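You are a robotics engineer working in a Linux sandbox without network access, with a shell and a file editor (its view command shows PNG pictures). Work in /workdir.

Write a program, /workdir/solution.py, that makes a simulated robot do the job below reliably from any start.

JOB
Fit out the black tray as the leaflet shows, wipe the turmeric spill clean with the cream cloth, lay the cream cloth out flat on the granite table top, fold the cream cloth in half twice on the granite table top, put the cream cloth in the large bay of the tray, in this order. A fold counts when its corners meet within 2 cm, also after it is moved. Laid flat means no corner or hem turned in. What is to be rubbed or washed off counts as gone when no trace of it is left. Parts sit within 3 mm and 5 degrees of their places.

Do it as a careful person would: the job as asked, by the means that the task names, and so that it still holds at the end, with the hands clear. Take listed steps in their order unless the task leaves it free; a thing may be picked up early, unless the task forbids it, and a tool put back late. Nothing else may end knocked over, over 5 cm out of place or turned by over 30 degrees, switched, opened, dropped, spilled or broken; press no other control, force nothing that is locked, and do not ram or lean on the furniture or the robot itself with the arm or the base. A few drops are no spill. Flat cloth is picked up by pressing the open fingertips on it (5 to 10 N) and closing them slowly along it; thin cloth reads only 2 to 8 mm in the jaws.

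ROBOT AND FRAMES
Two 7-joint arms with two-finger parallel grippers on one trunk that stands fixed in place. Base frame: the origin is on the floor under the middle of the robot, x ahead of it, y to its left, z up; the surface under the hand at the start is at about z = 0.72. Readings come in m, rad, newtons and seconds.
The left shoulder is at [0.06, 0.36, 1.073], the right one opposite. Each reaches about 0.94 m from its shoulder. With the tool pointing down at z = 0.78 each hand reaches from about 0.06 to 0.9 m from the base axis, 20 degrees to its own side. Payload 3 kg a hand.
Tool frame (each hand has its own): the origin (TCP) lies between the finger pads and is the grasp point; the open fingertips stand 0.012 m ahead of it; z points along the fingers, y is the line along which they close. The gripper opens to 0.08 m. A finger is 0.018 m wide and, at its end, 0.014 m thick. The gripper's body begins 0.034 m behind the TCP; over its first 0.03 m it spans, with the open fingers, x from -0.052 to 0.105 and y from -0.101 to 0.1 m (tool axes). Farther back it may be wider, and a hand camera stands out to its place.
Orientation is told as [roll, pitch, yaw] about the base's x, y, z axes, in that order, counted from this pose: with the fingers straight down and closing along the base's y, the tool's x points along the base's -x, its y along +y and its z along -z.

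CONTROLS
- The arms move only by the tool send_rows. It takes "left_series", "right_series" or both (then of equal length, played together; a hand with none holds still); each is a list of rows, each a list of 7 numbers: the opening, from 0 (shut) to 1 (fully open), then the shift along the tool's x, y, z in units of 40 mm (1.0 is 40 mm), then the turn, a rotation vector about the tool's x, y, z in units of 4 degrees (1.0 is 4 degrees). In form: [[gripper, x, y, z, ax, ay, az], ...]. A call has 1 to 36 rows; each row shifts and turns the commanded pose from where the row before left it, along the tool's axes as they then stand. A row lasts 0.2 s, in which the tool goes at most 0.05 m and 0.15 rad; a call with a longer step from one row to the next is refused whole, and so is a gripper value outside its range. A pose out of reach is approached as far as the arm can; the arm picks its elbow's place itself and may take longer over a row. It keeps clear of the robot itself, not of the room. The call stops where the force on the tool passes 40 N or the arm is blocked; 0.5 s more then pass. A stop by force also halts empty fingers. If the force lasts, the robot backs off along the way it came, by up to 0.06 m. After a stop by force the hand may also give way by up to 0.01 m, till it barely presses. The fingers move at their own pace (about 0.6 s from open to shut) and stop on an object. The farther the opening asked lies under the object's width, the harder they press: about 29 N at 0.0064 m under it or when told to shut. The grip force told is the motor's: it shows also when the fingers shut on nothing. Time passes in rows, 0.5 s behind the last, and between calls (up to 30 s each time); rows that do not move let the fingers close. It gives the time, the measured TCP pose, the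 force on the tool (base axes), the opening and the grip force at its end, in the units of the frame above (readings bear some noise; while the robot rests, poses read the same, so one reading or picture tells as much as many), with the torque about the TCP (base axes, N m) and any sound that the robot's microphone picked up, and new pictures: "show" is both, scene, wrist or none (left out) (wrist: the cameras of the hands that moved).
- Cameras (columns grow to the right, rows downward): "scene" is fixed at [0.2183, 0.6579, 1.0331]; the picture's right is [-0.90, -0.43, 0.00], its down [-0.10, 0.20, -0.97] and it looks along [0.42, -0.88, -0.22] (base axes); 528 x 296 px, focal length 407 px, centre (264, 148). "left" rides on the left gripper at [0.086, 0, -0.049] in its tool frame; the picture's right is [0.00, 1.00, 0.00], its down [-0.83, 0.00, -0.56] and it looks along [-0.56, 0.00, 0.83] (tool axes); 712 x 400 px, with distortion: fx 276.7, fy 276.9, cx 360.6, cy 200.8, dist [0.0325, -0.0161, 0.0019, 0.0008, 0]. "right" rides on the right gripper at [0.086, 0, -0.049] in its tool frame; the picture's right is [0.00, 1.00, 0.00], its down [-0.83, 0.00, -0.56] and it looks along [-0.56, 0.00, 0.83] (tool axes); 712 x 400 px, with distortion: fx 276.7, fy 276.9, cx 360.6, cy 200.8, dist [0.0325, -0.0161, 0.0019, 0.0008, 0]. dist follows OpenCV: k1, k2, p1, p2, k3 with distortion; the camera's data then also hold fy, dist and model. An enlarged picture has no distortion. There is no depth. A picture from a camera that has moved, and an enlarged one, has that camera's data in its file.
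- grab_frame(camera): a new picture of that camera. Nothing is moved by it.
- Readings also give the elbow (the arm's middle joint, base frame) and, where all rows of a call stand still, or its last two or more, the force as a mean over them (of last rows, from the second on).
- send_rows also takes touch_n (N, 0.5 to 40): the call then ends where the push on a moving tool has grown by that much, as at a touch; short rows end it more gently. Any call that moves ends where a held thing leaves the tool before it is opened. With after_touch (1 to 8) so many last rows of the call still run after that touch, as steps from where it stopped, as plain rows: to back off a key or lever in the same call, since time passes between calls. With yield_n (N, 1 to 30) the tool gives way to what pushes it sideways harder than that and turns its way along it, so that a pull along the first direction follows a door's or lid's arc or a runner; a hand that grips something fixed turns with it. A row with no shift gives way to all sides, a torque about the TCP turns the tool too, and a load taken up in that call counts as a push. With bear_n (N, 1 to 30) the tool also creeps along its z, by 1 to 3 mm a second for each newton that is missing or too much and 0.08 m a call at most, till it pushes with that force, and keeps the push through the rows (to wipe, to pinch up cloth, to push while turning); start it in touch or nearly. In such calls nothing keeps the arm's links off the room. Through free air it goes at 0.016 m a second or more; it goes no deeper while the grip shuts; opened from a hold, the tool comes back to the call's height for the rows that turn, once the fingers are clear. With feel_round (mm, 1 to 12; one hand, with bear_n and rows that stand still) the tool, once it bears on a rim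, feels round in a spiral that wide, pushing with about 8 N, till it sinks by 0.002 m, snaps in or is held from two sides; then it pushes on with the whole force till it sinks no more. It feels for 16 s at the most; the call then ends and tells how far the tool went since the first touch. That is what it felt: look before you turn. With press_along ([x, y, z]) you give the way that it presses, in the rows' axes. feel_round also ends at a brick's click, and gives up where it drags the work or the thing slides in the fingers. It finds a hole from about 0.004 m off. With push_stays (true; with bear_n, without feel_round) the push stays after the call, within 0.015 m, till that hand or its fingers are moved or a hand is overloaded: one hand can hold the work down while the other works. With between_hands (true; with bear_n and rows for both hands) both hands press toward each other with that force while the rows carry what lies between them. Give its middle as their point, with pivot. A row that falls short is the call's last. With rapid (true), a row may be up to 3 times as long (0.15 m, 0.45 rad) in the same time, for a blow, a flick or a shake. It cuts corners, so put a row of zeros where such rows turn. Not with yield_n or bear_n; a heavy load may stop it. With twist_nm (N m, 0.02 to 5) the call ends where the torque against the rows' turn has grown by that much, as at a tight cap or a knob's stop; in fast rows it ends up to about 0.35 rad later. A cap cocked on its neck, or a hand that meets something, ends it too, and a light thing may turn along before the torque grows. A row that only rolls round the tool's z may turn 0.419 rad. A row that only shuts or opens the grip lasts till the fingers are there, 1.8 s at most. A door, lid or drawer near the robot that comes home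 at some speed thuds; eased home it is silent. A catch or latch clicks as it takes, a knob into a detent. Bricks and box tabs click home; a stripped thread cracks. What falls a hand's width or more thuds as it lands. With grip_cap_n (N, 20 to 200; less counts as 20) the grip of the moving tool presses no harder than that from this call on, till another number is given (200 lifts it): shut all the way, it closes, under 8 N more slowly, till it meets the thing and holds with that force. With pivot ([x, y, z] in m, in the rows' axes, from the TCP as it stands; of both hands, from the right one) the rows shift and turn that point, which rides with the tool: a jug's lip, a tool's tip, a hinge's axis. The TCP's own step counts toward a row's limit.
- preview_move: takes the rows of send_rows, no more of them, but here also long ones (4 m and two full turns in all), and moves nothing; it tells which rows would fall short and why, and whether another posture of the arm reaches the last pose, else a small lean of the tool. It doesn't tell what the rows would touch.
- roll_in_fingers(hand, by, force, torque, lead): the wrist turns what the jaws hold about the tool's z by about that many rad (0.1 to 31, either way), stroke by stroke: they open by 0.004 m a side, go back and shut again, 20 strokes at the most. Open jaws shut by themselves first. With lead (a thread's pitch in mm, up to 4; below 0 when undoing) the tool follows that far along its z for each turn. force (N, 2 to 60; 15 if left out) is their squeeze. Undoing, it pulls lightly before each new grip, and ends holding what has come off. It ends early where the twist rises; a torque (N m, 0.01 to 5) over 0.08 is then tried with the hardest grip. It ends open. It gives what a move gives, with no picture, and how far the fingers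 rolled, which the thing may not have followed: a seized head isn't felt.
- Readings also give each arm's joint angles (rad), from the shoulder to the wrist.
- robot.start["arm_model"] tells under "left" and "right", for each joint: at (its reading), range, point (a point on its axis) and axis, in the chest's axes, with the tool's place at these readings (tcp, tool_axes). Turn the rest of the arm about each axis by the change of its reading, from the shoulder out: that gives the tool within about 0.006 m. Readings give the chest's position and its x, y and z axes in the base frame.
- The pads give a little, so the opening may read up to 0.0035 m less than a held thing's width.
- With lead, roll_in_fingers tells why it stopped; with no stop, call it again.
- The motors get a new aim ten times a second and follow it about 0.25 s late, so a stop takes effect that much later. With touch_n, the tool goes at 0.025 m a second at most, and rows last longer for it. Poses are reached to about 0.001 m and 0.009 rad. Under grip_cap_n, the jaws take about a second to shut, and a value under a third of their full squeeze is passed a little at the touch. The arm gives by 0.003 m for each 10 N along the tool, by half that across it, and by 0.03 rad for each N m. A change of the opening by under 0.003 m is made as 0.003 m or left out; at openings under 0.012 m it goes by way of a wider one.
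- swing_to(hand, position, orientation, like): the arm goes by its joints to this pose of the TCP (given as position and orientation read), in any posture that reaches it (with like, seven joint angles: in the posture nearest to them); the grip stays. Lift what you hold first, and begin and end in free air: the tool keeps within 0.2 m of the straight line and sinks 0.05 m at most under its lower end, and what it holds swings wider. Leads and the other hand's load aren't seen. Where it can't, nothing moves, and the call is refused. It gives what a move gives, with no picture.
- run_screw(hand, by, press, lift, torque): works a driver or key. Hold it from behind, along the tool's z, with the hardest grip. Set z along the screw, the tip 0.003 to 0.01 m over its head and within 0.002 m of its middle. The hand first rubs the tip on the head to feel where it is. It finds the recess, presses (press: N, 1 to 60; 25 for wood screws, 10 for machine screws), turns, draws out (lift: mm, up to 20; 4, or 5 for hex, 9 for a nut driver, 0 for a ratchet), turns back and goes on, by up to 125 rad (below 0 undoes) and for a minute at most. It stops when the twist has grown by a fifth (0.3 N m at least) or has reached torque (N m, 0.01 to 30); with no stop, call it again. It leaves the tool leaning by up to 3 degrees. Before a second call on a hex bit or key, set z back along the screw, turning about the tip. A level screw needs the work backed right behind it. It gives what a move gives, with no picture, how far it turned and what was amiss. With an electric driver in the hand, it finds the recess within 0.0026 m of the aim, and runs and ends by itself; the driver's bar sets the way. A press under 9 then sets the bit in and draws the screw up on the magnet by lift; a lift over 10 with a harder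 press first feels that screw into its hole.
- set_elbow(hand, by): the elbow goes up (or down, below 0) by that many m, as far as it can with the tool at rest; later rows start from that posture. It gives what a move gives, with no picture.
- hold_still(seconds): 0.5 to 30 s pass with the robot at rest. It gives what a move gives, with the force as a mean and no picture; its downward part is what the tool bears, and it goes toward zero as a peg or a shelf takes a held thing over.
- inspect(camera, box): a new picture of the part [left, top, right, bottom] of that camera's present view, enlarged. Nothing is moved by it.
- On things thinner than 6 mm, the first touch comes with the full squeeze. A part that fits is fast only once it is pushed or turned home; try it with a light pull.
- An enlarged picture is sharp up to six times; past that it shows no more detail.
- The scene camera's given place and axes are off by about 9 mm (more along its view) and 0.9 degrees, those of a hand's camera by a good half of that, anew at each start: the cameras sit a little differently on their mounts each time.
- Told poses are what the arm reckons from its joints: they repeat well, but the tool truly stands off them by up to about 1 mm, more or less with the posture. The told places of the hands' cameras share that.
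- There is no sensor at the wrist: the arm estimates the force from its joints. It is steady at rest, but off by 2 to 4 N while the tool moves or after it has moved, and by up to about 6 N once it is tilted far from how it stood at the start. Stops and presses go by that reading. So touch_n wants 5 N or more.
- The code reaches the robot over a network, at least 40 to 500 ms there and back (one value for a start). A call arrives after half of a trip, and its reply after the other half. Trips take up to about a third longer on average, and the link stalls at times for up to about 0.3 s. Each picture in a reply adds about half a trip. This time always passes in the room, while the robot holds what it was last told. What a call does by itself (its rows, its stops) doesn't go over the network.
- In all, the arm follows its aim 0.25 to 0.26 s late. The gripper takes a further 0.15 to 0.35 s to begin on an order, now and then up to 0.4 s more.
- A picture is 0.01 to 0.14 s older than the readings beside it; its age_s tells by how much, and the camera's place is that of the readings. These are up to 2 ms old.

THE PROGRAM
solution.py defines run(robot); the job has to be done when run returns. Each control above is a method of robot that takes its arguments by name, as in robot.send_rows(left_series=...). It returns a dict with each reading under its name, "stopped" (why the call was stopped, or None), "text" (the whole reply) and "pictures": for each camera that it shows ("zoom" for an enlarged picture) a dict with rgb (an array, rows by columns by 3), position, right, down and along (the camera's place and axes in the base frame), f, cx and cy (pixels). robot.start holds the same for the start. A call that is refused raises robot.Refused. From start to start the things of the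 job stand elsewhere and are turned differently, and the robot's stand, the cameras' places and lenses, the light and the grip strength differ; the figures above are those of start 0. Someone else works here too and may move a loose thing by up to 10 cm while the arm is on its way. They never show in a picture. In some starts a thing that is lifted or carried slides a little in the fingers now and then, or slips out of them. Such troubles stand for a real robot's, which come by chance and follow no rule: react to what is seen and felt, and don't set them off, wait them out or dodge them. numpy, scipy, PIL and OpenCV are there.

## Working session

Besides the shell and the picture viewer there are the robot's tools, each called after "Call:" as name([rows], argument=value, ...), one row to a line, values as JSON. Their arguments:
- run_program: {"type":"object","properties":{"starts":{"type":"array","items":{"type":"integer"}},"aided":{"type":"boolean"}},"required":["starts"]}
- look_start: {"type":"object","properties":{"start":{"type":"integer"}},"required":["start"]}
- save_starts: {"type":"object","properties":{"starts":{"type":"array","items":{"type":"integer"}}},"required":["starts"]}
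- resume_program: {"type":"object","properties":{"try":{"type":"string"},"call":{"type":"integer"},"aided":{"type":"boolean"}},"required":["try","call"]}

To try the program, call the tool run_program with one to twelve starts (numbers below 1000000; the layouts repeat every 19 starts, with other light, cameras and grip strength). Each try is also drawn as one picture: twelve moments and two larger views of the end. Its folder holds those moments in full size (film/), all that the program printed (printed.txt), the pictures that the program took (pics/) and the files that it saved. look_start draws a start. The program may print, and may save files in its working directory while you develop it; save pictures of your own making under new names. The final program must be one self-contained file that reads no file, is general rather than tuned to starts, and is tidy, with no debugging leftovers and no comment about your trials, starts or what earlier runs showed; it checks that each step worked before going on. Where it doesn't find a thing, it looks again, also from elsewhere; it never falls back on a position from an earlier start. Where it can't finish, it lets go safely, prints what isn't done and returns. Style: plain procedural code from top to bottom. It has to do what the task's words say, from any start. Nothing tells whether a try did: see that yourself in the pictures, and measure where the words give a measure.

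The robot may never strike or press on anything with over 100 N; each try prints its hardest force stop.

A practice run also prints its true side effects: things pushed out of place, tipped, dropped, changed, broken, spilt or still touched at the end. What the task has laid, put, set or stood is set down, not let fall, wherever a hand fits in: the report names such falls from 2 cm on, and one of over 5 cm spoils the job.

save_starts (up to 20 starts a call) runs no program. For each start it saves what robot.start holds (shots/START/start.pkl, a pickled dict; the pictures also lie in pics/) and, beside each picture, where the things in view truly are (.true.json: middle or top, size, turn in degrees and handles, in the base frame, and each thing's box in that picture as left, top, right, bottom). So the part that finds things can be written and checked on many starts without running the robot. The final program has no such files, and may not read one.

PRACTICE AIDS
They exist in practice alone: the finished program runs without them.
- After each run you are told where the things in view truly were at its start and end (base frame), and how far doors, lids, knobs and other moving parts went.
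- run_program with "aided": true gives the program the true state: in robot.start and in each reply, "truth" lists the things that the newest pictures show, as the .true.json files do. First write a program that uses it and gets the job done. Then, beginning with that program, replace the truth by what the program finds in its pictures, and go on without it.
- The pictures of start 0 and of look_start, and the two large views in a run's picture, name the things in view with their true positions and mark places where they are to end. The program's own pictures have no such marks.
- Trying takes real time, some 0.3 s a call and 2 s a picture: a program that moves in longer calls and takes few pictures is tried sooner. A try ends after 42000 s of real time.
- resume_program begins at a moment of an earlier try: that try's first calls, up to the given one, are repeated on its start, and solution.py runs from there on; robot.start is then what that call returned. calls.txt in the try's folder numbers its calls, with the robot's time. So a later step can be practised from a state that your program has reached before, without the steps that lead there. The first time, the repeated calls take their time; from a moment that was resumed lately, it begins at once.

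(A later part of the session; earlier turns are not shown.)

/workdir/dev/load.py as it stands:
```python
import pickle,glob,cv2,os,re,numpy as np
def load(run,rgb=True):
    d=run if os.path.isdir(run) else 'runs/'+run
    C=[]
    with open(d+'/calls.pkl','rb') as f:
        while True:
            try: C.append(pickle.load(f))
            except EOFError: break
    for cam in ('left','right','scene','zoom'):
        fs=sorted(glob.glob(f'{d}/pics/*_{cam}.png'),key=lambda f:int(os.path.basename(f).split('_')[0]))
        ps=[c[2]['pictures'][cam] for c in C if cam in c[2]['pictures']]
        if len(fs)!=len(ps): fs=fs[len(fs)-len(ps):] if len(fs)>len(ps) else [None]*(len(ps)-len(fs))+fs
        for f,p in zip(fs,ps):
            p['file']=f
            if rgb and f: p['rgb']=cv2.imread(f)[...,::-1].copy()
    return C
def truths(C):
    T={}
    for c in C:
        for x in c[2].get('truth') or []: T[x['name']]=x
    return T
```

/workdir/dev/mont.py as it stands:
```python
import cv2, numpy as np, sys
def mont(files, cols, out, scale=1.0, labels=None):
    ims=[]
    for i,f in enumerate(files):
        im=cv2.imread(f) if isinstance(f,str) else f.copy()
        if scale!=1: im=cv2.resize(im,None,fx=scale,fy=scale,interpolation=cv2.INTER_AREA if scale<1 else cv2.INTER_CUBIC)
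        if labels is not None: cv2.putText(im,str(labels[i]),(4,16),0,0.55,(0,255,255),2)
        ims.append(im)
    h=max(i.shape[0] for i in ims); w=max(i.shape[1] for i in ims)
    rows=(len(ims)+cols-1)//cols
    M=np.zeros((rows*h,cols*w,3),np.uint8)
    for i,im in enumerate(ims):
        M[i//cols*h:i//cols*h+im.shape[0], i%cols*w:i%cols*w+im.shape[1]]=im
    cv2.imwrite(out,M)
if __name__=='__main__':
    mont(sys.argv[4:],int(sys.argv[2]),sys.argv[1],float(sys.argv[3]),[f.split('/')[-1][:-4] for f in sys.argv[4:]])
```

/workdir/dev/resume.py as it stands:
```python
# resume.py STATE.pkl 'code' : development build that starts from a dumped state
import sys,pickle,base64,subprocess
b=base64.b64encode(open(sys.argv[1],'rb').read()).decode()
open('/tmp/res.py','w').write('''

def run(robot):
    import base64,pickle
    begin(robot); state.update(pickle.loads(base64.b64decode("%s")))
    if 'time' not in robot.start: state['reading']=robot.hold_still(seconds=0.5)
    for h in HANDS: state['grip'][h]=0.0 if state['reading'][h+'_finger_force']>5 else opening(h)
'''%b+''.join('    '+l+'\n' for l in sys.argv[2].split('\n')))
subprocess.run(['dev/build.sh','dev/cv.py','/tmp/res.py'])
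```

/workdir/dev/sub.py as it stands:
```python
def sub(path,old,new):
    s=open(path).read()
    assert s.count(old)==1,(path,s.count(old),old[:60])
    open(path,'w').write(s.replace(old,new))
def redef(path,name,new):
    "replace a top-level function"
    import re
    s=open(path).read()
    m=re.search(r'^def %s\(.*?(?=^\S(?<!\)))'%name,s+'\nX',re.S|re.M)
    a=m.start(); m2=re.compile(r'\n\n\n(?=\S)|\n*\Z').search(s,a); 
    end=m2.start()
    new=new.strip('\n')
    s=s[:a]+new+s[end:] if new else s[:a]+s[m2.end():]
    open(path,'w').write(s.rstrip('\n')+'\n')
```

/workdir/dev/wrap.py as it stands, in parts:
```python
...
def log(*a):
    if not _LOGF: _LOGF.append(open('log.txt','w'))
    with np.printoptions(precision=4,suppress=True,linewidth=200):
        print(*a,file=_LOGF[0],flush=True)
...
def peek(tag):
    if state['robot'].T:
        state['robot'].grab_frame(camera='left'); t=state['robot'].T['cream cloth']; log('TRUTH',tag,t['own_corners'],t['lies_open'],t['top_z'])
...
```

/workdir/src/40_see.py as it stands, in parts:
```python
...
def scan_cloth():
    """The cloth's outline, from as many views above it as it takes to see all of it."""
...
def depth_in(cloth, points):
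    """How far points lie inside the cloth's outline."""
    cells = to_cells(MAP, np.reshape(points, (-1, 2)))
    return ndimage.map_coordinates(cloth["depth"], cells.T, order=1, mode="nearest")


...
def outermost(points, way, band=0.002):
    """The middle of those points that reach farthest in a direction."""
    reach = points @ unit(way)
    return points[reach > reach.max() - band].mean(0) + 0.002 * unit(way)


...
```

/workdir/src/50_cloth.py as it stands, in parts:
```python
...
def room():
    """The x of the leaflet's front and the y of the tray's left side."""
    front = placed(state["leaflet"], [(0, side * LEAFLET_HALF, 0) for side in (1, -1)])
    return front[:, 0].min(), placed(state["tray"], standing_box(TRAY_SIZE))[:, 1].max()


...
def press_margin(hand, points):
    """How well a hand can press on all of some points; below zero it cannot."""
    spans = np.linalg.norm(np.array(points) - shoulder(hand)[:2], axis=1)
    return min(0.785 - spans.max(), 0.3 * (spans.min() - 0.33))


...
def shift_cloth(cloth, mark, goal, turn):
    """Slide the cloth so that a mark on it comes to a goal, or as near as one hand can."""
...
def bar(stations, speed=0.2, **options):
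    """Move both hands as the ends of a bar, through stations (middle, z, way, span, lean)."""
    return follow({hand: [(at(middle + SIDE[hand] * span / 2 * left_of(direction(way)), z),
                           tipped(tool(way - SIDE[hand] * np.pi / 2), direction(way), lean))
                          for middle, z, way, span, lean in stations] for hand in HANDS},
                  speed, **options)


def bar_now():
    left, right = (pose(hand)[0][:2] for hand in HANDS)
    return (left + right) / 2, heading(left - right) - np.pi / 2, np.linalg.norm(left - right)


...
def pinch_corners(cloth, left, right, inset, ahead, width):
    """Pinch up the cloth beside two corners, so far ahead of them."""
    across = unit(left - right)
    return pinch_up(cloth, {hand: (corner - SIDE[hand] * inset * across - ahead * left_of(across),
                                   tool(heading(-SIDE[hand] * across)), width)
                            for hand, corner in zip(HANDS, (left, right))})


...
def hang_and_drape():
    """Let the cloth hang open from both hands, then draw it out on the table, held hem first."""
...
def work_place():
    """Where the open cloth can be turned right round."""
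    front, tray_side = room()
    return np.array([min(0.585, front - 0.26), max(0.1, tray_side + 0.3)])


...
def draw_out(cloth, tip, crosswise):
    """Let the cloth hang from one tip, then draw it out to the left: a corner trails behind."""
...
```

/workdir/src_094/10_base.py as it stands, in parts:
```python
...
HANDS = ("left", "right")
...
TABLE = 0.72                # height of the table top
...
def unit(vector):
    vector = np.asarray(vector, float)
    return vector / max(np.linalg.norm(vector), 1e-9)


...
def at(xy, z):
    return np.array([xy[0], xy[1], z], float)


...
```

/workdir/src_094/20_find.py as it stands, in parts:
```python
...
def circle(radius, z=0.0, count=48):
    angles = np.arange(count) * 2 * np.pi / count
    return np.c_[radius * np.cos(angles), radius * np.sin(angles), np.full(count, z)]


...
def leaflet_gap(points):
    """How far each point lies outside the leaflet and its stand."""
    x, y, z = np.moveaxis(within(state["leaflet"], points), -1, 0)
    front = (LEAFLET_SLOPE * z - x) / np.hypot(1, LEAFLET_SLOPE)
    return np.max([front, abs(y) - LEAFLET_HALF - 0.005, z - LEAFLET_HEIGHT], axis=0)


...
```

View /workdir/view/a.png

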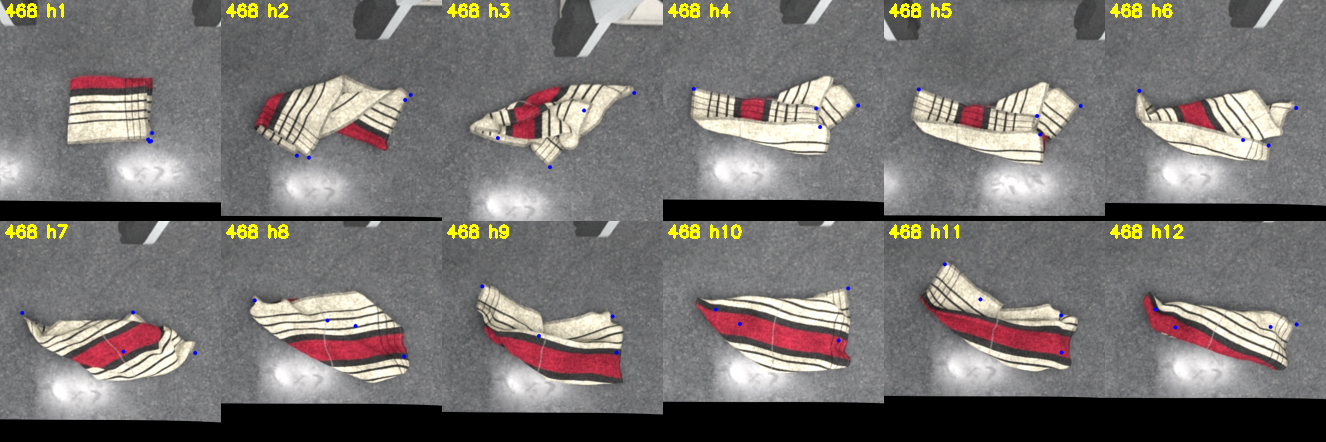

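```bash
cd /workdir; cat > /tmp/e.py <<'EOF'
import sys; sys.path.insert(0,'dev')
from sub import *
redef('src/40_see.py','ends_of','''
def ends_of(cloth):
    """Two points of the outline that lie far apart and away from the red band, which no corner
    is near; the left one first."""
    points = cloth["outline"][::3]
    plain = np.linalg.norm(points[:, None] - cloth["red"][::5], axis=2).min(1, initial=0.05)
    spans = np.linalg.norm(points[:, None] - points, axis=2) + 2 * (plain[:, None] + plain)
    return sorted(points[list(np.unravel_index(spans.argmax(), spans.shape))], key=lambda end: -end[1])
''')
redef('src/50_cloth.py','open_heap','''
def open_heap():
    """Draw a heap out by its trailing end till opposite corners lie at its ends, then hang it
    taut by both: that leaves one fold, with all four corners showing."""
    draws = misses = 0
    for _ in range(10):
        cloth = scan_cloth()
        left, right = ends_of(cloth)
        log("heap", left, right, round(np.linalg.norm(left - right), 3), round(cloth["cover"], 2))
        if (press_margin("left", [right]) < 0 or right[1] < room()[1] + 0.06
                or leaflet_gap(at(right, TABLE)) < 0.08):
            shift_cloth(cloth, right, work_place() - (0.05, 0.1), 0)
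        elif draws < 2 or left[1] - right[1] < 0.32:
            drawn = draw_out(cloth, right, misses % 2 == 1)
            draws, misses = draws + drawn, misses + (not drawn)
        elif pinch_corners(cloth, left, right, 0.03, 0, 0.05):
            middle, way, span = bar_now()
            if bar([(middle, TABLE + 0.12, way, span, 0)], settle=2):
                bar([(middle, TABLE + 0.12, way, 0.41, 0)], speed=0.012, touch_n=6)
            peek("taut"); log("WIDTH", *map(opening, HANDS), span, bar_now()[2])
            hang_and_drape()
            return
        else:
            draws -= 1
''')
EOF
python3 /tmp/e.py; python3 dev/resume.py runs/093_start468/state_fold2.pkl 'open_heap()
log("sheet",scan_cloth()["centre"]); peek("tri")'
```

```text
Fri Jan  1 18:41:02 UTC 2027
```

Call:
resume_program(try="093_start468", call=215, aided=true)

```text
start 468: the program ran to its end; ended at 677 s after 94 calls; force stops 2, the hardest at 40 N; side effects: none; picture: runs/097_start468/film.png
truly, at the start (base frame, m): yellow rack middle [0.523, 0.012, 0.734], turned 83.0 degrees; white soap tub middle [0.745, 0.041, 0.742], turned -77.0 degrees; green scourer middle [0.618, -0.127, 0.73], turned 161.0 degrees; cream cloth middle [0.638, 0.311, 0.725], its own corners [[0.637, 0.345, 0.725], [0.47, 0.191, 0.724], [0.562, 0.322, 0.722], [0.81, 0.428, 0.721]], 57% lying open; turmeric spill middle [0.59, -0.05, 0.72], turned -90.0 degrees; granite table top top [0.65, -0.05, 0.72], turned -90.0 degrees; large bay of the tray top [0.602, -0.385, 0.724], turned -90.0 degrees; leaflet middle [0.892, -0.001, 0.853], turned -91.0 degrees; black tray middle [0.645, -0.385, 0.733], turned -90.0 degrees
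truly, at the end (base frame, m): yellow rack middle [0.76, -0.347, 0.738], turned 90.0 degrees; white soap tub middle [0.76, -0.448, 0.746], turned -46.0 degrees; green scourer middle [0.759, -0.348, 0.762], turned -89.0 degrees; cream cloth middle [0.527, 0.371, 0.725], its own corners [[0.465, 0.282, 0.723], [0.463, 0.291, 0.725], [0.462, 0.284, 0.721], [0.461, 0.285, 0.723]], 28% lying open; granite table top top [0.65, -0.05, 0.72], turned -90.0 degrees; large bay of the tray top [0.602, -0.385, 0.724], turned -90.0 degrees; black tray middle [0.644, -0.385, 0.733], turned -90.0 degrees
```

```bash
cd /workdir; r=$(ls -d runs/* | tail -1); grep -E '^(heap|sheet|WIDTH|TRUTH|flat|wall)|held thing|reach|blocked|touch_n' $r/log.txt | cut -c1-250; python3 dev/hv.py "$(basename $r)" 'range(1,13)' 110 6
```

```text
heap [0.454 0.479] [0.52  0.299] 0.192 0.27
WIDTH 0.0
WIDTH 0.0
heap [0.4525 0.476 ] [0.5215 0.296 ] 0.193 0.27
WIDTH 0.0
WIDTH 0.0
heap [0.454 0.476] [0.523  0.2975] 0.191 0.27
WIDTH 0.0
WIDTH 0.0
heap [0.4555 0.473 ] [0.5245 0.2945] 0.191 0.27
WIDTH 0.0
WIDTH 0.0
heap [0.4525 0.4715] [0.523  0.2945] 0.191 0.27
WIDTH 0.0
WIDTH 0.0
heap [0.457 0.47 ] [0.523  0.2915] 0.19 0.27
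WIDTH 0.0
WIDTH 0.0
heap [0.4525 0.47  ] [0.5215 0.2915] 0.191 0.27
WIDTH 0.0
WIDTH 0.0
heap [0.457 0.467] [0.523 0.287] 0.192 0.27
WIDTH 0.0
WIDTH 0.0
heap [0.454  0.4655] [0.526  0.2885] 0.191 0.27
WIDTH 0.0
WIDTH 0.0
heap [0.4585 0.4655] [0.523  0.2855] 0.191 0.27
WIDTH 0.0
WIDTH 0.0
sheet [0.5317 0.3737]
TRUTH tri [[0.465, 0.282, 0.723], [0.463, 0.291, 0.725], [0.462, 0.284, 0.721], [0.461, 0.285, 0.723]] 0.28 0.747
wall 252.4608860015869
```

View /workdir/view/a.png

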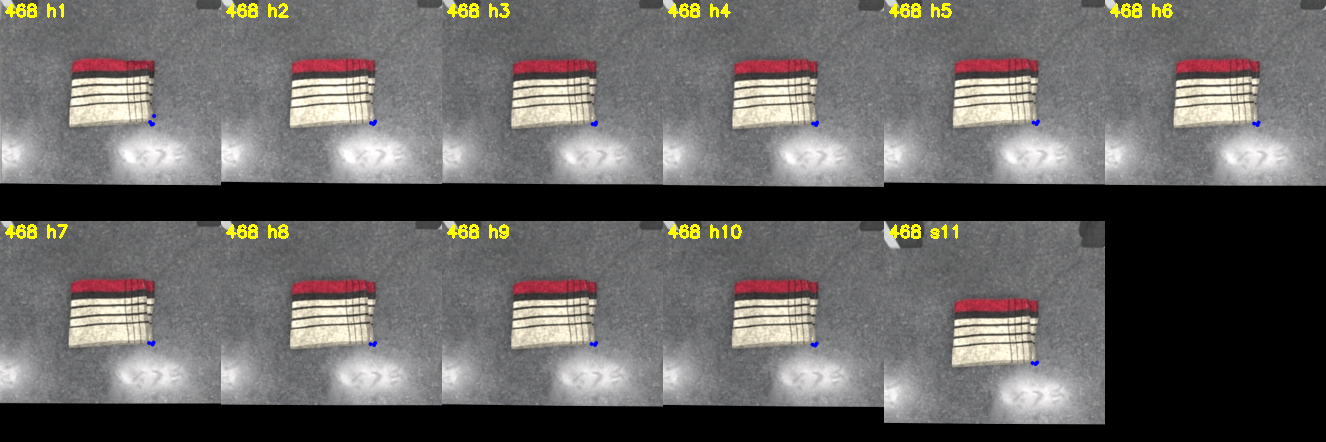

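```bash
cd /workdir; sed -n 1,24p runs/097_start468/log.txt | cut -c1-230; grep -n "40 N\|force" runs/097_start468/log.txt | cut -c1-260 | head -5
```

```text
  #1 476.4 send_  L [0.5268, 0.3852, 1.0401] [0.002, 0.302, -0.003] F[0.9, 1.6, 0.5] w0.0798 R [0.3796, -0.4398, 0.9909] [0.005, 0.002, 0.004] F[-0.9, 1.2, -0.1] w0.0801 
  #2 grab_frame left ([[0.476, 0.295, 0.723], [0.462, 0.303, 0.737], [0.458, 0.297, 0.721], [0.457, 0.3, 0.728]], 0.27)
heap [0.454 0.479] [0.52  0.299] 0.192 0.27
  #3 479.5 send_  L [0.5204, 0.2609, 0.795] [0.003, -0.003, 0.003] F[0.6, 1.7, 0.4] w0.0447 R [0.3805, -0.4397, 0.9897] [-0.003, 0.0, 0.004] F[-0.9, -0.1, -0.1] w0.0801 
  #4 grab_frame left ([[0.476, 0.295, 0.723], [0.462, 0.303, 0.737], [0.458, 0.297, 0.721], [0.457, 0.3, 0.728]], 0.27)
unmoved [8, 0]
  #5 482.0 send_  L [0.52, 0.2609, 0.7383] [-0.005, -0.002, -0.005] F[0.2, 1.9, 1.9] w0.0447 
  #6 484.1 send_ {'bear_n': 8, 'grip_cap_n': 200} L [0.5207, 0.261, 0.7344] [0.0, -0.004, -0.003] F[-0.7, 1.2, 6.4] w0.0447 
  #7 488.6 send_ {'bear_n': 8} L [0.5207, 0.2612, 0.734] [0.004, -0.003, 0.0] F[1.1, 1.4, 7.5] w0.0 
WIDTH 0.0
WIDTH 0.0
  #8 490.9 send_  L [0.5207, 0.2613, 0.7342] [0.006, -0.003, 0.0] F[0.0, 0.4, 3.5] w0.0445 
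  #9 492.4 send_  L [0.5201, 0.2614, 0.7926] [-0.005, 0.003, 0.0] F[-0.4, 0.4, 2.4] w0.0801 
  #10 494.7 send_  L [0.5274, 0.3851, 1.04] [0.0, 0.296, -0.004] F[0.3, 1.9, -0.6] w0.0801 R [0.3795, -0.4398, 0.9898] [-0.004, 0.0, -0.003] F[-1.6, 0.5, -0.3] w0.0801 
  #11 grab_frame left ([[0.463, 0.292, 0.723], [0.46, 0.3, 0.724], [0.459, 0.294, 0.721], [0.458, 0.295, 0.722]], 0.26)
heap [0.4525 0.476 ] [0.5215 0.296 ] 0.193 0.27
  #12 499.3 send_  L [0.521, 0.2681, 0.7947] [-0.004, 0.007, -1.569] F[0.0, 1.3, 0.1] w0.045 R [0.3796, -0.4402, 0.9897] [0.004, -0.003, -0.005] F[-1.6, 2.5, 0.7] w0.0801 
  #13 grab_frame left ([[0.463, 0.292, 0.723], [0.46, 0.3, 0.724], [0.459, 0.294, 0.721], [0.458, 0.295, 0.722]], 0.26)
unmoved [0, 0]
  #14 501.9 send_  L [0.5215, 0.2678, 0.738] [0.0, -0.004, -1.567] F[-0.7, 0.6, 1.3] w0.045 
  #15 504.0 send_ {'bear_n': 8, 'grip_cap_n': 200} L [0.5215, 0.2675, 0.7323] [0.0, -0.002, -1.567] F[-1.6, 1.7, 7.6] w0.045 
  #16 508.3 send_ {'bear_n': 8} L [0.5209, 0.2673, 0.7324] [0.0, 0.0, -1.567] F[-4.3, 1.2, 8.8] w0.0 
WIDTH 0.0
WIDTH 0.0
25:  #17 510.3 send_  L [0.5207, 0.2675, 0.7325] [-0.004, 0.0, -1.567] F[-1.7, 0.9, 3.0] w0.045 stopped in row 1 (left hand): the force on the tool passed its limit at 40 N (the readings are from after the stop); the commanded pose is now the measured one stop
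26:  #18 511.8 send_  L [0.5202, 0.268, 0.795] [-0.004, 0.0, -1.567] F[-0.5, 1.5, 1.6] w0.0801  stops so far: 1, the hardest at 40 N
27:  #19 515.7 send_  L [0.5257, 0.3827, 1.0399] [0.0, 0.295, 0.0] F[0.0, 1.7, 1.0] w0.0801 R [0.3797, -0.4402, 0.9896] [0.004, -0.003, -0.003] F[-0.9, 2.3, 1.0] w0.0801  stops so far: 1, the hardest at 40 N
30:  #21 518.7 send_  L [0.522, 0.259, 0.7953] [-0.001, 0.004, 0.002] F[-0.6, 0.6, 0.5] w0.045 R [0.38, -0.4408, 0.9901] [-0.007, 0.003, 0.005] F[0.4, 0.5, 0.1] w0.0801  stops so far: 1, the hardest at 40 N
33:  #23 521.3 send_  L [0.5237, 0.2603, 0.7378] [0.0, -0.002, 0.0] F[0.3, 1.7, 0.5] w0.045  stops so far: 1, the hardest at 40 N
```

```bash
cd /workdir; cat > /tmp/e.py <<'EOF'
import sys; sys.path.insert(0,'dev')
from sub import *
redef('src/40_see.py','ends_of','''
def ends_of(cloth):
    """Two tips of the outline that lie far apart and away from the red band, which no corner
    is near; the left one first."""
    tips = np.array([outermost(cloth["outline"], way) for way in circle(1.0, count=15)[:, :2]])
    plain = np.linalg.norm(tips[:, None] - cloth["red"][::5], axis=2).min(1, initial=0.05)
    spans = np.linalg.norm(tips[:, None] - tips, axis=2) + 2 * (plain[:, None] + plain)
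    return sorted(tips[list(np.unravel_index(spans.argmax(), spans.shape))], key=lambda end: -end[1])
''')
redef('src/40_see.py','inward_at','''
def inward_at(cloth, tip):
    """The way into the cloth from a tip of its outline."""
    ways = circle(0.04)[:, :2]
    return unit(depth_in(cloth, tip + ways).clip(0) @ ways)
''')
EOF
python3 /tmp/e.py; python3 dev/resume.py runs/093_start468/state_fold2.pkl 'open_heap()
log("sheet",scan_cloth()["centre"]); peek("tri")'
```

```text
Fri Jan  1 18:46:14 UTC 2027
```

Call:
resume_program(try="093_start468", call=215, aided=true)

```text
start 468: the program ran to its end; ended at 633 s after 65 calls; force stops 0; side effects: none; picture: runs/098_start468/film.png
truly, at the start (base frame, m): yellow rack middle [0.523, 0.012, 0.734], turned 83.0 degrees; white soap tub middle [0.745, 0.041, 0.742], turned -77.0 degrees; green scourer middle [0.618, -0.127, 0.73], turned 161.0 degrees; cream cloth middle [0.638, 0.311, 0.725], its own corners [[0.637, 0.345, 0.725], [0.47, 0.191, 0.724], [0.562, 0.322, 0.722], [0.81, 0.428, 0.721]], 57% lying open; turmeric spill middle [0.59, -0.05, 0.72], turned -90.0 degrees; granite table top top [0.65, -0.05, 0.72], turned -90.0 degrees; large bay of the tray top [0.602, -0.385, 0.724], turned -90.0 degrees; leaflet middle [0.892, -0.001, 0.853], turned -91.0 degrees; black tray middle [0.645, -0.385, 0.733], turned -90.0 degrees
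truly, at the end (base frame, m): yellow rack middle [0.76, -0.347, 0.738], turned 90.0 degrees; white soap tub middle [0.76, -0.448, 0.746], turned -46.0 degrees; green scourer middle [0.759, -0.348, 0.762], turned -89.0 degrees; cream cloth middle [0.374, 0.147, 0.728], its own corners [[0.371, 0.369, 0.732], [0.449, 0.135, 0.722], [0.317, 0.075, 0.721], [0.441, 0.092, 0.724]], 45% lying open; granite table top top [0.65, -0.05, 0.72], turned -90.0 degrees; large bay of the tray top [0.602, -0.385, 0.724], turned -90.0 degrees; black tray middle [0.644, -0.385, 0.733], turned -90.0 degrees
```

```bash
cd /workdir; r=$(ls -d runs/* | tail -1); grep -E '^(heap|sheet|WIDTH|TRUTH|flat|wall)|held thing|reach|blocked|touch_n' $r/log.txt | cut -c1-250; python3 dev/hv.py "$(basename $r)" 'range(1,13)' 110 6
```

```text
heap [0.4628 0.4808] [0.474  0.2965] 0.185 0.27
WIDTH 0.0026
WIDTH 0.0026
TRUTH hung [[0.565, -0.12, 0.992], [0.515, -0.064, 1.16], [0.487, -0.02, 0.882], [0.549, -0.031, 0.797]] 0.16 1.192
WIDTH 0.0026
heap [0.5239 0.4353] [0.5174 0.0935] 0.342 0.48
WIDTH 0.0031
WIDTH 0.0031
TRUTH hung [[0.583, -0.034, 0.91], [0.548, 0.01, 0.855], [0.497, -0.112, 1.013], [0.528, -0.058, 1.189]] 0.17 1.196
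WIDTH 0.0031
heap [0.5923 0.4261] [0.6148 0.1688] 0.258 0.42
heap [0.5887 0.4323] [0.6155 0.1688] 0.265 0.42
WIDTH 0.0039
WIDTH 0.0031
TRUTH hung [[0.56, -0.058, 1.188], [0.512, -0.064, 0.969], [0.463, -0.103, 0.958], [0.496, -0.015, 0.903]] 0.11 1.195
WIDTH 0.0031
heap [0.5461 0.4563] [0.4463 0.0979] 0.372 0.33
WIDTH 0.0034 0.0065
WIDTH 0.0034 0.0029
  #55 611.9 send_ {'touch_n': 6} L [0.5475, 0.4606, 0.8397] [0.0, -0.003, -1.838] F[0.2, -3.8, 1.1] w0.0031 R [0.4454, 0.0957, 0.8407] [0.0, 0.0, 1.3] F[0.8, 3.9, 0.3] w0.0026 stopped in row 17 (left hand): the force on the tool changed by as much as
TRUTH taut [[0.552, 0.476, 0.861], [0.497, 0.265, 0.774], [0.412, 0.166, 0.811], [0.493, 0.209, 0.73]] 0.2 0.861
WIDTH 0.0031 0.0026 0.31290244486101415 0.3789147925325692
sheet [0.3831 0.145 ]
TRUTH tri [[0.371, 0.369, 0.732], [0.449, 0.135, 0.722], [0.317, 0.075, 0.721], [0.441, 0.092, 0.724]] 0.45 0.769
wall 435.50850796699524
```

View /workdir/view/a.png

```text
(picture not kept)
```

```bash
cd /workdir; cat > dev/slips.py <<'EOF'
import sys,glob,re,collections
n=collections.Counter()
for g in sys.argv[1:]:
  for d in sorted(glob.glob('runs/'+g+'*')):
    st='start'; ev=[]
    try: L=open(d+'/log.txt').read().split('\n')
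    except OSError: continue
    for i,l in enumerate(L):
        if l.startswith('FORCED'): break
        if l.startswith('STAGE'): st=l.split()[1]; n[st]+=1
        if 'held thing left' in l:
            w=re.findall(r' w(\d\.\d+)',l); z=re.findall(r'[LR] \[[^,]*,[^,]*, ([\d.]+)\]',l)
            ev.append('%s(%s z%s)'%(st,','.join('%.1f'%(1000*float(x)) for x in w),z[0][1:4]))
    ev=[e for e in ev if not e.startswith(('start','begun'))]
    if ev: print(d[5:8],d.split('start')[1],*ev[:6])
print(n)
EOF
python3 dev/slips.py 06 07 08 090 091 093 094 | cut -c1-170
```

```text
068 15 flat(18.8,18.0 z.73)
068 16 wiped(5.5,12.5 z.73) wiped(5.1,2.3 z.73)
074 384 wiped(5.6,5.8 z.73)
074 398 wiped(5.0,5.0 z.73)
076 415 flat(5.0,5.8 z.73)
076 417 flat(5.0,2.6 z.73)
082 420 edge(4.2,3.2 z.73)
083 433 flat(8.1,9.7 z.73)
091 461 edge(5.0,4.5 z.73)
091 463 fold1(4.3,5.5 z.73)
093 471 fold1(3.9,5.3 z.73) fold1(3.4,7.8 z.73)
094 489 flat(10.4,10.0 z.73)
094 491 edge(6.1,3.2 z.73) fold1(33.9,33.9 z.73) fold1(17.0,17.0 z.73) fold1(9.6,10.9 z.73) fold1(30.1,29.4 z.73) fold1(5.4,8.3 z.73)
Counter({'begun': 105, 'fitted': 92, 'wiped': 91, 'flat': 88, 'fold1': 88, 'fold2': 73, 'stowed': 71, 'edge': 69, 'overhang': 44})
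```

```bash
cd /workdir; cat runs/0[5-9]*/log.txt 2>/dev/null | grep -o -E 'stopped in row [0-9]+[^;(]*(\([a-z ]*\))?:? [a-z ]{0,60}' | sed -E 's/row [0-9]+//' | sort | uniq -c | sort -rn | head; echo; for f in $(ls -d runs/0[4-9]*/ ); do [ -f $f/log.txt ] && grep -H "held thing left" $f/log.txt | grep -v -E '0\.7[34][0-9]*\] \[' | sed -E 's/runs.([0-9]+)_start([0-9]+).log.txt: +/\1 \2 /; s/ send_ +/ /; s/stopped in.*//; s/F\[[^]]*\]//g' | cut -c1-150; done | head -50
```

```text
    132 stopped in  (right hand): the force on the tool changed by as much as was asked
     44 stopped in  (right hand): the held thing left the tool
     37 stopped in  (left hand): the force on the tool changed by as much as was asked
     27 stopped in  (left hand): the held thing left the tool
     18 stopped in  (right hand): it sank and bears again
      8 stopped in  (right hand): the force on the tool passed its limit at 
      8 stopped in  (left hand): the force on the tool passed its limit at 
      3 stopped in  (right hand): the arm was blocked
      2 stopped in  (left hand): the arm was blocked 
      1 stopped in  (right hand): the arm was blocked 

runs/066_start38//log.txt:  #40 82.0 R [0.7047, -0.2215, 0.8045] [0.003, -0.004, 1.398]  w0.0252 
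runs/068_start2//log.txt:  #21 61.4 L [0.4918, -0.0015, 0.7907] [0.004, -0.002, -0.552]  w0.0186 
runs/068_start8//log.txt:  #17 51.3 R [0.6826, -0.1054, 0.7954] [0.0, 0.0, -0.14]  w0.036 
runs/074_start382//log.txt:  #37 81.9 R [0.4932, -0.0948, 0.7963] [-0.002, 0.0, 0.37]  w0.0 
runs/074_start382//log.txt:  #53 101.8 R [0.4815, -0.1156, 0.7958] [-0.004, -0.002, 0.536]  w0.0 
runs/074_start382//log.txt:  #94 164.4 L [0.4802, 0.0009, 0.8063] [0.007, 0.003, -0.15]  w0.0143 
runs/074_start392//log.txt:  #61 122.8 R [0.4677, 0.0093, 0.8053] [0.0, -0.005, 1.571]  w0.0408 
runs/076_start405//log.txt:  #18 43.4 R [0.6586, -0.377, 0.7959] [-0.002, 0.002, 1.501]  w0.038 
runs/076_start405//log.txt:  #105 178.4 R [0.5377, -0.2599, 0.7815] [0.003, -0.009, 1.054]  w0.0175 
runs/082_start419//log.txt:  #39 81.4 R [0.7055, 0.0315, 0.8046] [-0.003, -0.002, 1.288]  w0.0461 
runs/082_start424//log.txt:  #51 111.2 R [0.8286, -0.2355, 0.8052] [0.0, -0.007, 0.848]  w0.0056 
runs/082_start426//log.txt:  #18 49.2 R [0.682, -0.2272, 0.797] [0.002, -0.002, 0.73]  w0.0 
runs/082_start427//log.txt:  #18 51.7 R [0.7506, -0.219, 0.7962] [0.004, 0.004, 1.239]  w0.0 
runs/083_start432//log.txt:  #23 53.5 R [0.7241, -0.2478, 0.7956] [0.002, 0.004, 1.567]  w0.0342 
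runs/083_start447//log.txt:  #64 123.3 L [0.5237, 0.004, 0.7815] [0.005, 0.002, -0.122]  w0.0232 
runs/086_start420//log.txt:  #37 79.7 R [0.4904, -0.1005, 0.7966] [0.003, -0.007, 0.401]  w0.0456 
runs/086_start420//log.txt:  #80 144.6 L [0.6878, 0.1742, 0.8061] [0.0, -0.003, -1.051]  w0.0451 
runs/086_start435//log.txt:  #97 169.7 R [0.6931, -0.1304, 0.7817] [-0.004, -0.007, 1.73]  w0.0219 
runs/088_start419//log.txt:  #58 97.6 R [0.6562, -0.0746, 0.8052] [-0.005, 0.007, 1.363]  w0.0379 
runs/088_start419//log.txt:  #83 149.0 R [0.6645, -0.0257, 0.8054] [-0.001, -0.002, 1.308]  w0.0451 
runs/088_start420//log.txt:  #37 80.8 R [0.4908, -0.1299, 0.7954] [0.009, 0.0, 0.634]  w0.0456 
runs/088_start425//log.txt:  #96 150.3 R [0.6588, -0.1979, 0.7821] [-0.005, -0.003, 2.22]  w0.0 
runs/088_start435//log.txt:  #60 92.8 R [0.6272, 0.0265, 0.8042] [0.0, 0.005, 1.311]  w0.0456 
runs/088_start435//log.txt:  #86 138.2 R [0.6309, -0.2506, 0.8048] [-0.001, -0.003, 1.466]  w0.0279 
runs/089_start424//log.txt:  #17 44.9 R [0.6571, -0.2209, 0.7956] [-0.005, 0.0, 0.92]  w0.0356 
runs/089_start424//log.txt:  #111 206.4 R [0.532, -0.0068, 0.7816] [-0.011, 0.499, 1.515]  w0.0417 
runs/089_start426//log.txt:  #161 306.0 R [0.4686, 0.0106, 0.8025] [0.0, 0.003, -0.002]  w0.041 
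runs/090_start420//log.txt:  #21 52.9 L [0.4921, -0.0503, 0.7901] [0.005, -0.002, -0.002]  w0.0338 
runs/090_start420//log.txt:  #72 140.7 R [0.475, -0.0138, 0.7963] [-0.002, 0.003, -0.003]  w0.0399 
runs/090_start426//log.txt:  #60 106.3 R [0.5376, -0.2711, 0.8056] [-0.002, -0.005, 1.44]  w0.0187 
runs/091_start461//log.txt:  #40 72.8 R [0.5577, 0.0026, 0.8053] [-0.011, 0.0, 1.309]  w0.0406 
runs/091_start464//log.txt:  #17 37.8 R [0.6847, -0.1063, 0.7958] [-0.002, -0.005, -0.148]  w0.0459 
runs/091_start464//log.txt:  #56 96.3 R [0.5402, -0.2306, 0.8059] [-0.003, -0.004, 1.391]  w0.0396 
runs/091_start465//log.txt:  #151 293.8 R [0.5195, -0.0013, 0.8005] [0.025, 0.094, 0.78]  w0.0336 
runs/091_start465//log.txt:  #170 320.2 R [0.5154, -0.0112, 0.8397] [-0.005, -0.005, 0.241]  w0.0391 
runs/093_start468//log.txt:  #80 168.5 R [0.6176, -0.1865, 0.7816] [-0.002, -0.005, 0.204]  w0.0 
runs/094_start488//log.txt:  #74 157.1 R [0.5374, -0.1737, 0.805] [-0.002, 0.0, 1.574]  w0.0337 
```

```bash
cd /workdir; cat > /tmp/z.py <<'EOF'
import sys,glob,re
for d in sorted(glob.glob('runs/0[6-9]*')):
    try: L=open(d+'/log.txt').read().split('\n')
    except OSError: continue
    st=''; ev=[]; prev=None
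    for l in L:
        if l.startswith('FORCED'): break
        if l.startswith('STAGE'): st=l.split()[1]
        if st in ('edge','flat','fold1','fold2','overhang') and 'send_' in l and 'bear_n' not in l:
            for h,z,w,ws in [(m[1],float(m[2]),float(m[3]),m[3]) for m in re.finditer(r'([LR]) \[[^,]*,[^,]*, ([\d.]+)\] \[[^]]*\] F\[[^]]*\] w([\d.]+)',l)]:
                if prev and h in prev and 0.001<prev[h]<0.016 and w<0.001 and z>0.742: ev.append('%s%s %s w%.1f>0 z%.2f'%(l.split()[0],h,st,prev[h]*1000,z))
        if 'send_' in l: prev={m[1]:float(m[2]) for m in re.finditer(r'([LR]) \[[^]]*\] \[[^]]*\] F\[[^]]*\] w([\d.]+)',l)}
    if ev: print(d[5:],*ev[:4],sep=' | ')
EOF
python3 /tmp/z.py | cut -c1-200; for s in 091_start456 091_start457 091_start458 091_start459 091_start460 091_start461 091_start462 091_start463 091_start464 091_start465 091_start466 091_start467; do echo $s $(head -c 120 runs/$s/printed.txt | tr '\n' ' ') $(grep -c '^STAGE flat' runs/$s/log.txt) $(grep -c '^sheet' runs/$s/log.txt) $(grep '^size' runs/$s/log.txt | tr -d ' .' | tr '\n' ' ' | sed 's/size//g' | cut -c1-90); done
```

```text
091_start456 The job is done. 1 5 [5-10-515] [3-4-315] [-5-11513] [-9-11712]
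091_start457 Stopped, because the cloth did not come to lie folded in the bay. Not done: put the cloth in the bay. 1 5 [3-1-17] [0-0-2-8] [2-2351] [-1-2830]
091_start458 The job is done. 1 6 [-4-13-36] [8-1-2-1] [-8-12164] [-9-11167]
091_start459 The job is done. 1 6 [4-1209] [6-2-3-13] [3-229-1] [3-229-1]
091_start460 The job is done. 1 7 [2-10-17] [2-4-55] [-2-17210] [-5-18210]
091_start461 The job is done. 1 7 [4-4-411] [5-3-210] [0-11713] [1-11613]
091_start462 The job is done. 1 5 [4-3-18] [42-8-5] [1-756] [1-935]
091_start463 The job is done. 2 31 [-16-26-136] [-0-515] [2-811] [12-1765] [2-2025]
091_start464 The job is done. 1 5 [3-4-18] [1-1-101] [3-1044] [3-935]
091_start465 Stopped, because the rack would not sit in its place. Not done: fit out the tray; wipe the spill; lay out and fold the c 0 0
091_start466 The job is done. 1 5 [2-4-29] [4-2-54] [1-12711] [2-15610]
091_start467 The job is done. 1 5 [2-918] [5-3-3-0] [-9-12149] [-9-131410]
```

```bash
cd /workdir; python3 dev/k.py 093 | cut -c1-260; python3 dev/k.py 094 | cut -c1-130
```

```text
468 | flat(5) | f1 -1,0,8 2,2,12 | dr 4 | fold2 -1,3,7 18,-2,2 4,6,16 =21 | held w4.9 2,2,4 -2,-4,2 6,-2,11 =13 | in w4.4 4,-12,-8 -3,-10,-12 7,-15,-15 =22 | stowed 1,-2,-2 -3,0,-3 5,-2,-5 =8
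469 | flat(5) | f1 6,-3,2 12,3,14 | dr 3 | fold2 8,3,2 9,-5,2 4,-4,3 =10 | held w4.4 2,-9,7 -7,-9,7 -5,-4,9 =13 | in w4.0 4,-2,-16 -3,-8,-17 -2,-12,-15 =19 | stowed 1,9,-1 -4,4,-3 -1,-2,-4 =12
470 | flat(5) | f1 -23,-7,9 -1,12,12 | dr 2 | fold2 -1,12,10 6,-1,5 25,0,9 =29 | held w4.8 12,-1,11 1,-8,15 1,-25,11 =27 | in w4.1 14,-3,-5 -3,3,-10 1,11,-24 =27 | stowed 5,3,-11 -6,9,-4 -1,21,-11 =24
471 | flat(7) | f1 78,13,3 -12,9,12 | flat(28) | f1 4,-3,11 3,-5,14 | dr 3 | fold2 0,-2,-6 -1,-2,-7 -3,3,-8 =9 | held w4.8 1,2,-4 -2,2,-7 6,3,-14 =16 | in w4.2 -1,5,4 -4,9,9 2,25,19 =31 | stowed 0,0,6 -3,2,6 5,2,7 =9
472 | flat(5) | f1 -4,-2,6 2,-4,13 | dr 4 | fold2 -2,-4,3 7,-15,1 9,-11,4 =17 | held w4.8 -3,1,5 -14,-7,-1 -9,-9,6 =16 | in w4.3 0,-22,-14 -12,-20,-22 -6,-22,-24 =33 | stowed -6,-1,-6 -16,2,-6 -10,2,-8 =17
473 | flat(5) | f1 1,-3,4 15,5,14 | dr 4 | fold2 10,5,2 9,-1,3 5,3,4 =11 | held w5.0 4,-11,5 -1,-7,7 5,-5,10 =13 | in w4.3 5,0,-14 0,-7,-10 5,-9,-13 =17 | stowed 2,9,-1 0,0,-2 5,-2,-5 =12
474 | flat(5) | f1 4,4,8 -1,1,13 | dr 2 | fold2 -5,1,6 11,-13,1 6,-4,3 =22 | held w4.8 0,3,13 -11,-12,1 -4,-8,12 =22 | in w4.3 4,-32,-21 -12,-25,-30 -2,-29,-29 =41 | stowed -2,-2,-9 -13,7,-8 -4,4,-11 =17
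475 | flat(9) | f1 -11,-4,9 4,2,14 | dr 3 | fold2 0,1,2 7,-5,2 17,-3,5 =18 | held w4.9 1,-1,3 -4,-5,2 -4,-16,5 =17 | in w4.3 0,-5,-5 -5,-5,-7 0,-10,-30 =32 | stowed -3,1,-2 -6,1,-3 -2,9,-5 =10
476 | flat(5) | f1 0,0,9 2,4,14 | dr 2 | fold2 -2,3,2 7,-2,2 6,5,4 =10 | held w5.0 1,-2,9 -2,-8,6 4,-10,15 =18 | in w4.3 2,-9,-14 -2,-10,-20 7,-13,-21 =26 | stowed 0,0,-3 -4,4,-3 4,3,-4 =8
477 | flat(6) | f1 -11,0,6 1,4,14 | dr 3 | fold2 -3,3,4 10,-10,0 19,-7,5 =24 | held w4.4 2,-1,10 -10,-9,0 -8,-19,4 =21 | in w4.2 7,-7,-6 -10,-2,-13 -6,4,-21 =23 | stowed 1,-1,-3 -12,7,-2 -7,14,-4 =17
478 | flat(5) | f1 -5,-2,7 5,1,14 | dr 2 | fold2 1,0,2 11,-5,2 14,-1,5 =15 | held w4.5 -2,-4,9 -6,-11,4 0,-15,9 =17 | in w4.5 0,-10,-16 -7,1,-21 0,-4,-25 =25 | stowed -1,1,-3 -5,10,-1 1,12,-3 =12
479 | flat(7) | f1 -3,1,2 9,3,13 | dr 4 | fold2 6,4,2 7,-9,0 11,-6,3 =13 | held w4.8 4,-6,5 -9,-6,1 -4,-10,6 =14 | in w4.2 4,-5,-18 -9,-14,-19 -4,-13,-23 =27 | stowed 1,7,-1 -11,0,-2 -6,2,-4 =14
480 | flat(5) | f1 -2,-2,10 2,1,14 | dr 2 | fold2 -2,0,2 0,-4,2 0,1,4 =5 | RuntimeError: the cloth would not lie flat
481 | flat(5) | f1 1,0,6 2,2,13 | dr 1 | fold2 -3,2,1 5,-9,1 3,-1,4 =14 | RuntimeError: the cloth would not lie flat
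482 | flat(10) | f1 8,-2,2 10,5,13 | dr 2 | fold2 6,6,2 4,-4,2 -5,-1,2 =13 | RuntimeError: the cloth would not lie flat
483 | flat(5) | f1 -9,-6,8 1,2,14 | dr 2 | fold2 -3,2,4 2,-10,4 6,-6,7 =13 | RuntimeError: the cloth would not lie flat
484 | flat(5) | f1 7,1,2 12,4,13 | dr 2 | fold2 7,5,2 1,-8,2 -5,-3,3 =14 | RuntimeError: the cloth would not lie flat
485 | flat(5) | f1 8,0,3 14,2,15 | dr 5 | fold2 7,4,2 3,-2,3 -6,1,4 =13 | RuntimeError: the cloth would not lie flat
486 | flat(5) | f1 3,4,8 -1,0,8 | dr 3 | fold2 -5,0,2 1,-1,3 -4,7,3 =9 | RuntimeError: the cloth would not lie flat
487 | flat(5) | f1 4,2,9 2,3,14 | dr 2 | fold2 -3,3,1 -1,-1,1 -7,7,3 =10 | RuntimeError: the cloth would not lie flat
488 | flat(5) | f1 -1,-2,6 4,2,11 | dr 4 | fold2 1,1,2 3,-4,2 3,2,4 =6 | RuntimeError: the cloth would not lie flat
489 | flat(5) | f1 4,-2,2 11,6,14 | dr 5 | fold2 7,6,2 7,2,3 1,5,4 =9 | RuntimeError: the cloth would not lie flat
490 | flat(5) | f1 -4,-1,8 3,1,14 | dr 5 | fold2 -2,1,1 2,-3,2 4,3,4 =7 | flat(35) | f1 -27,33,-6 6,-3,-10 | dr 0 | fold2 0,1,-2 3
491 | flat(6) | f1 -13,-7,10 7,-2,13 | dr 4 | fold2 3,-3,1 10,-5,2 20,-3,6 =21 | RuntimeError: the cloth would not lie flat
```

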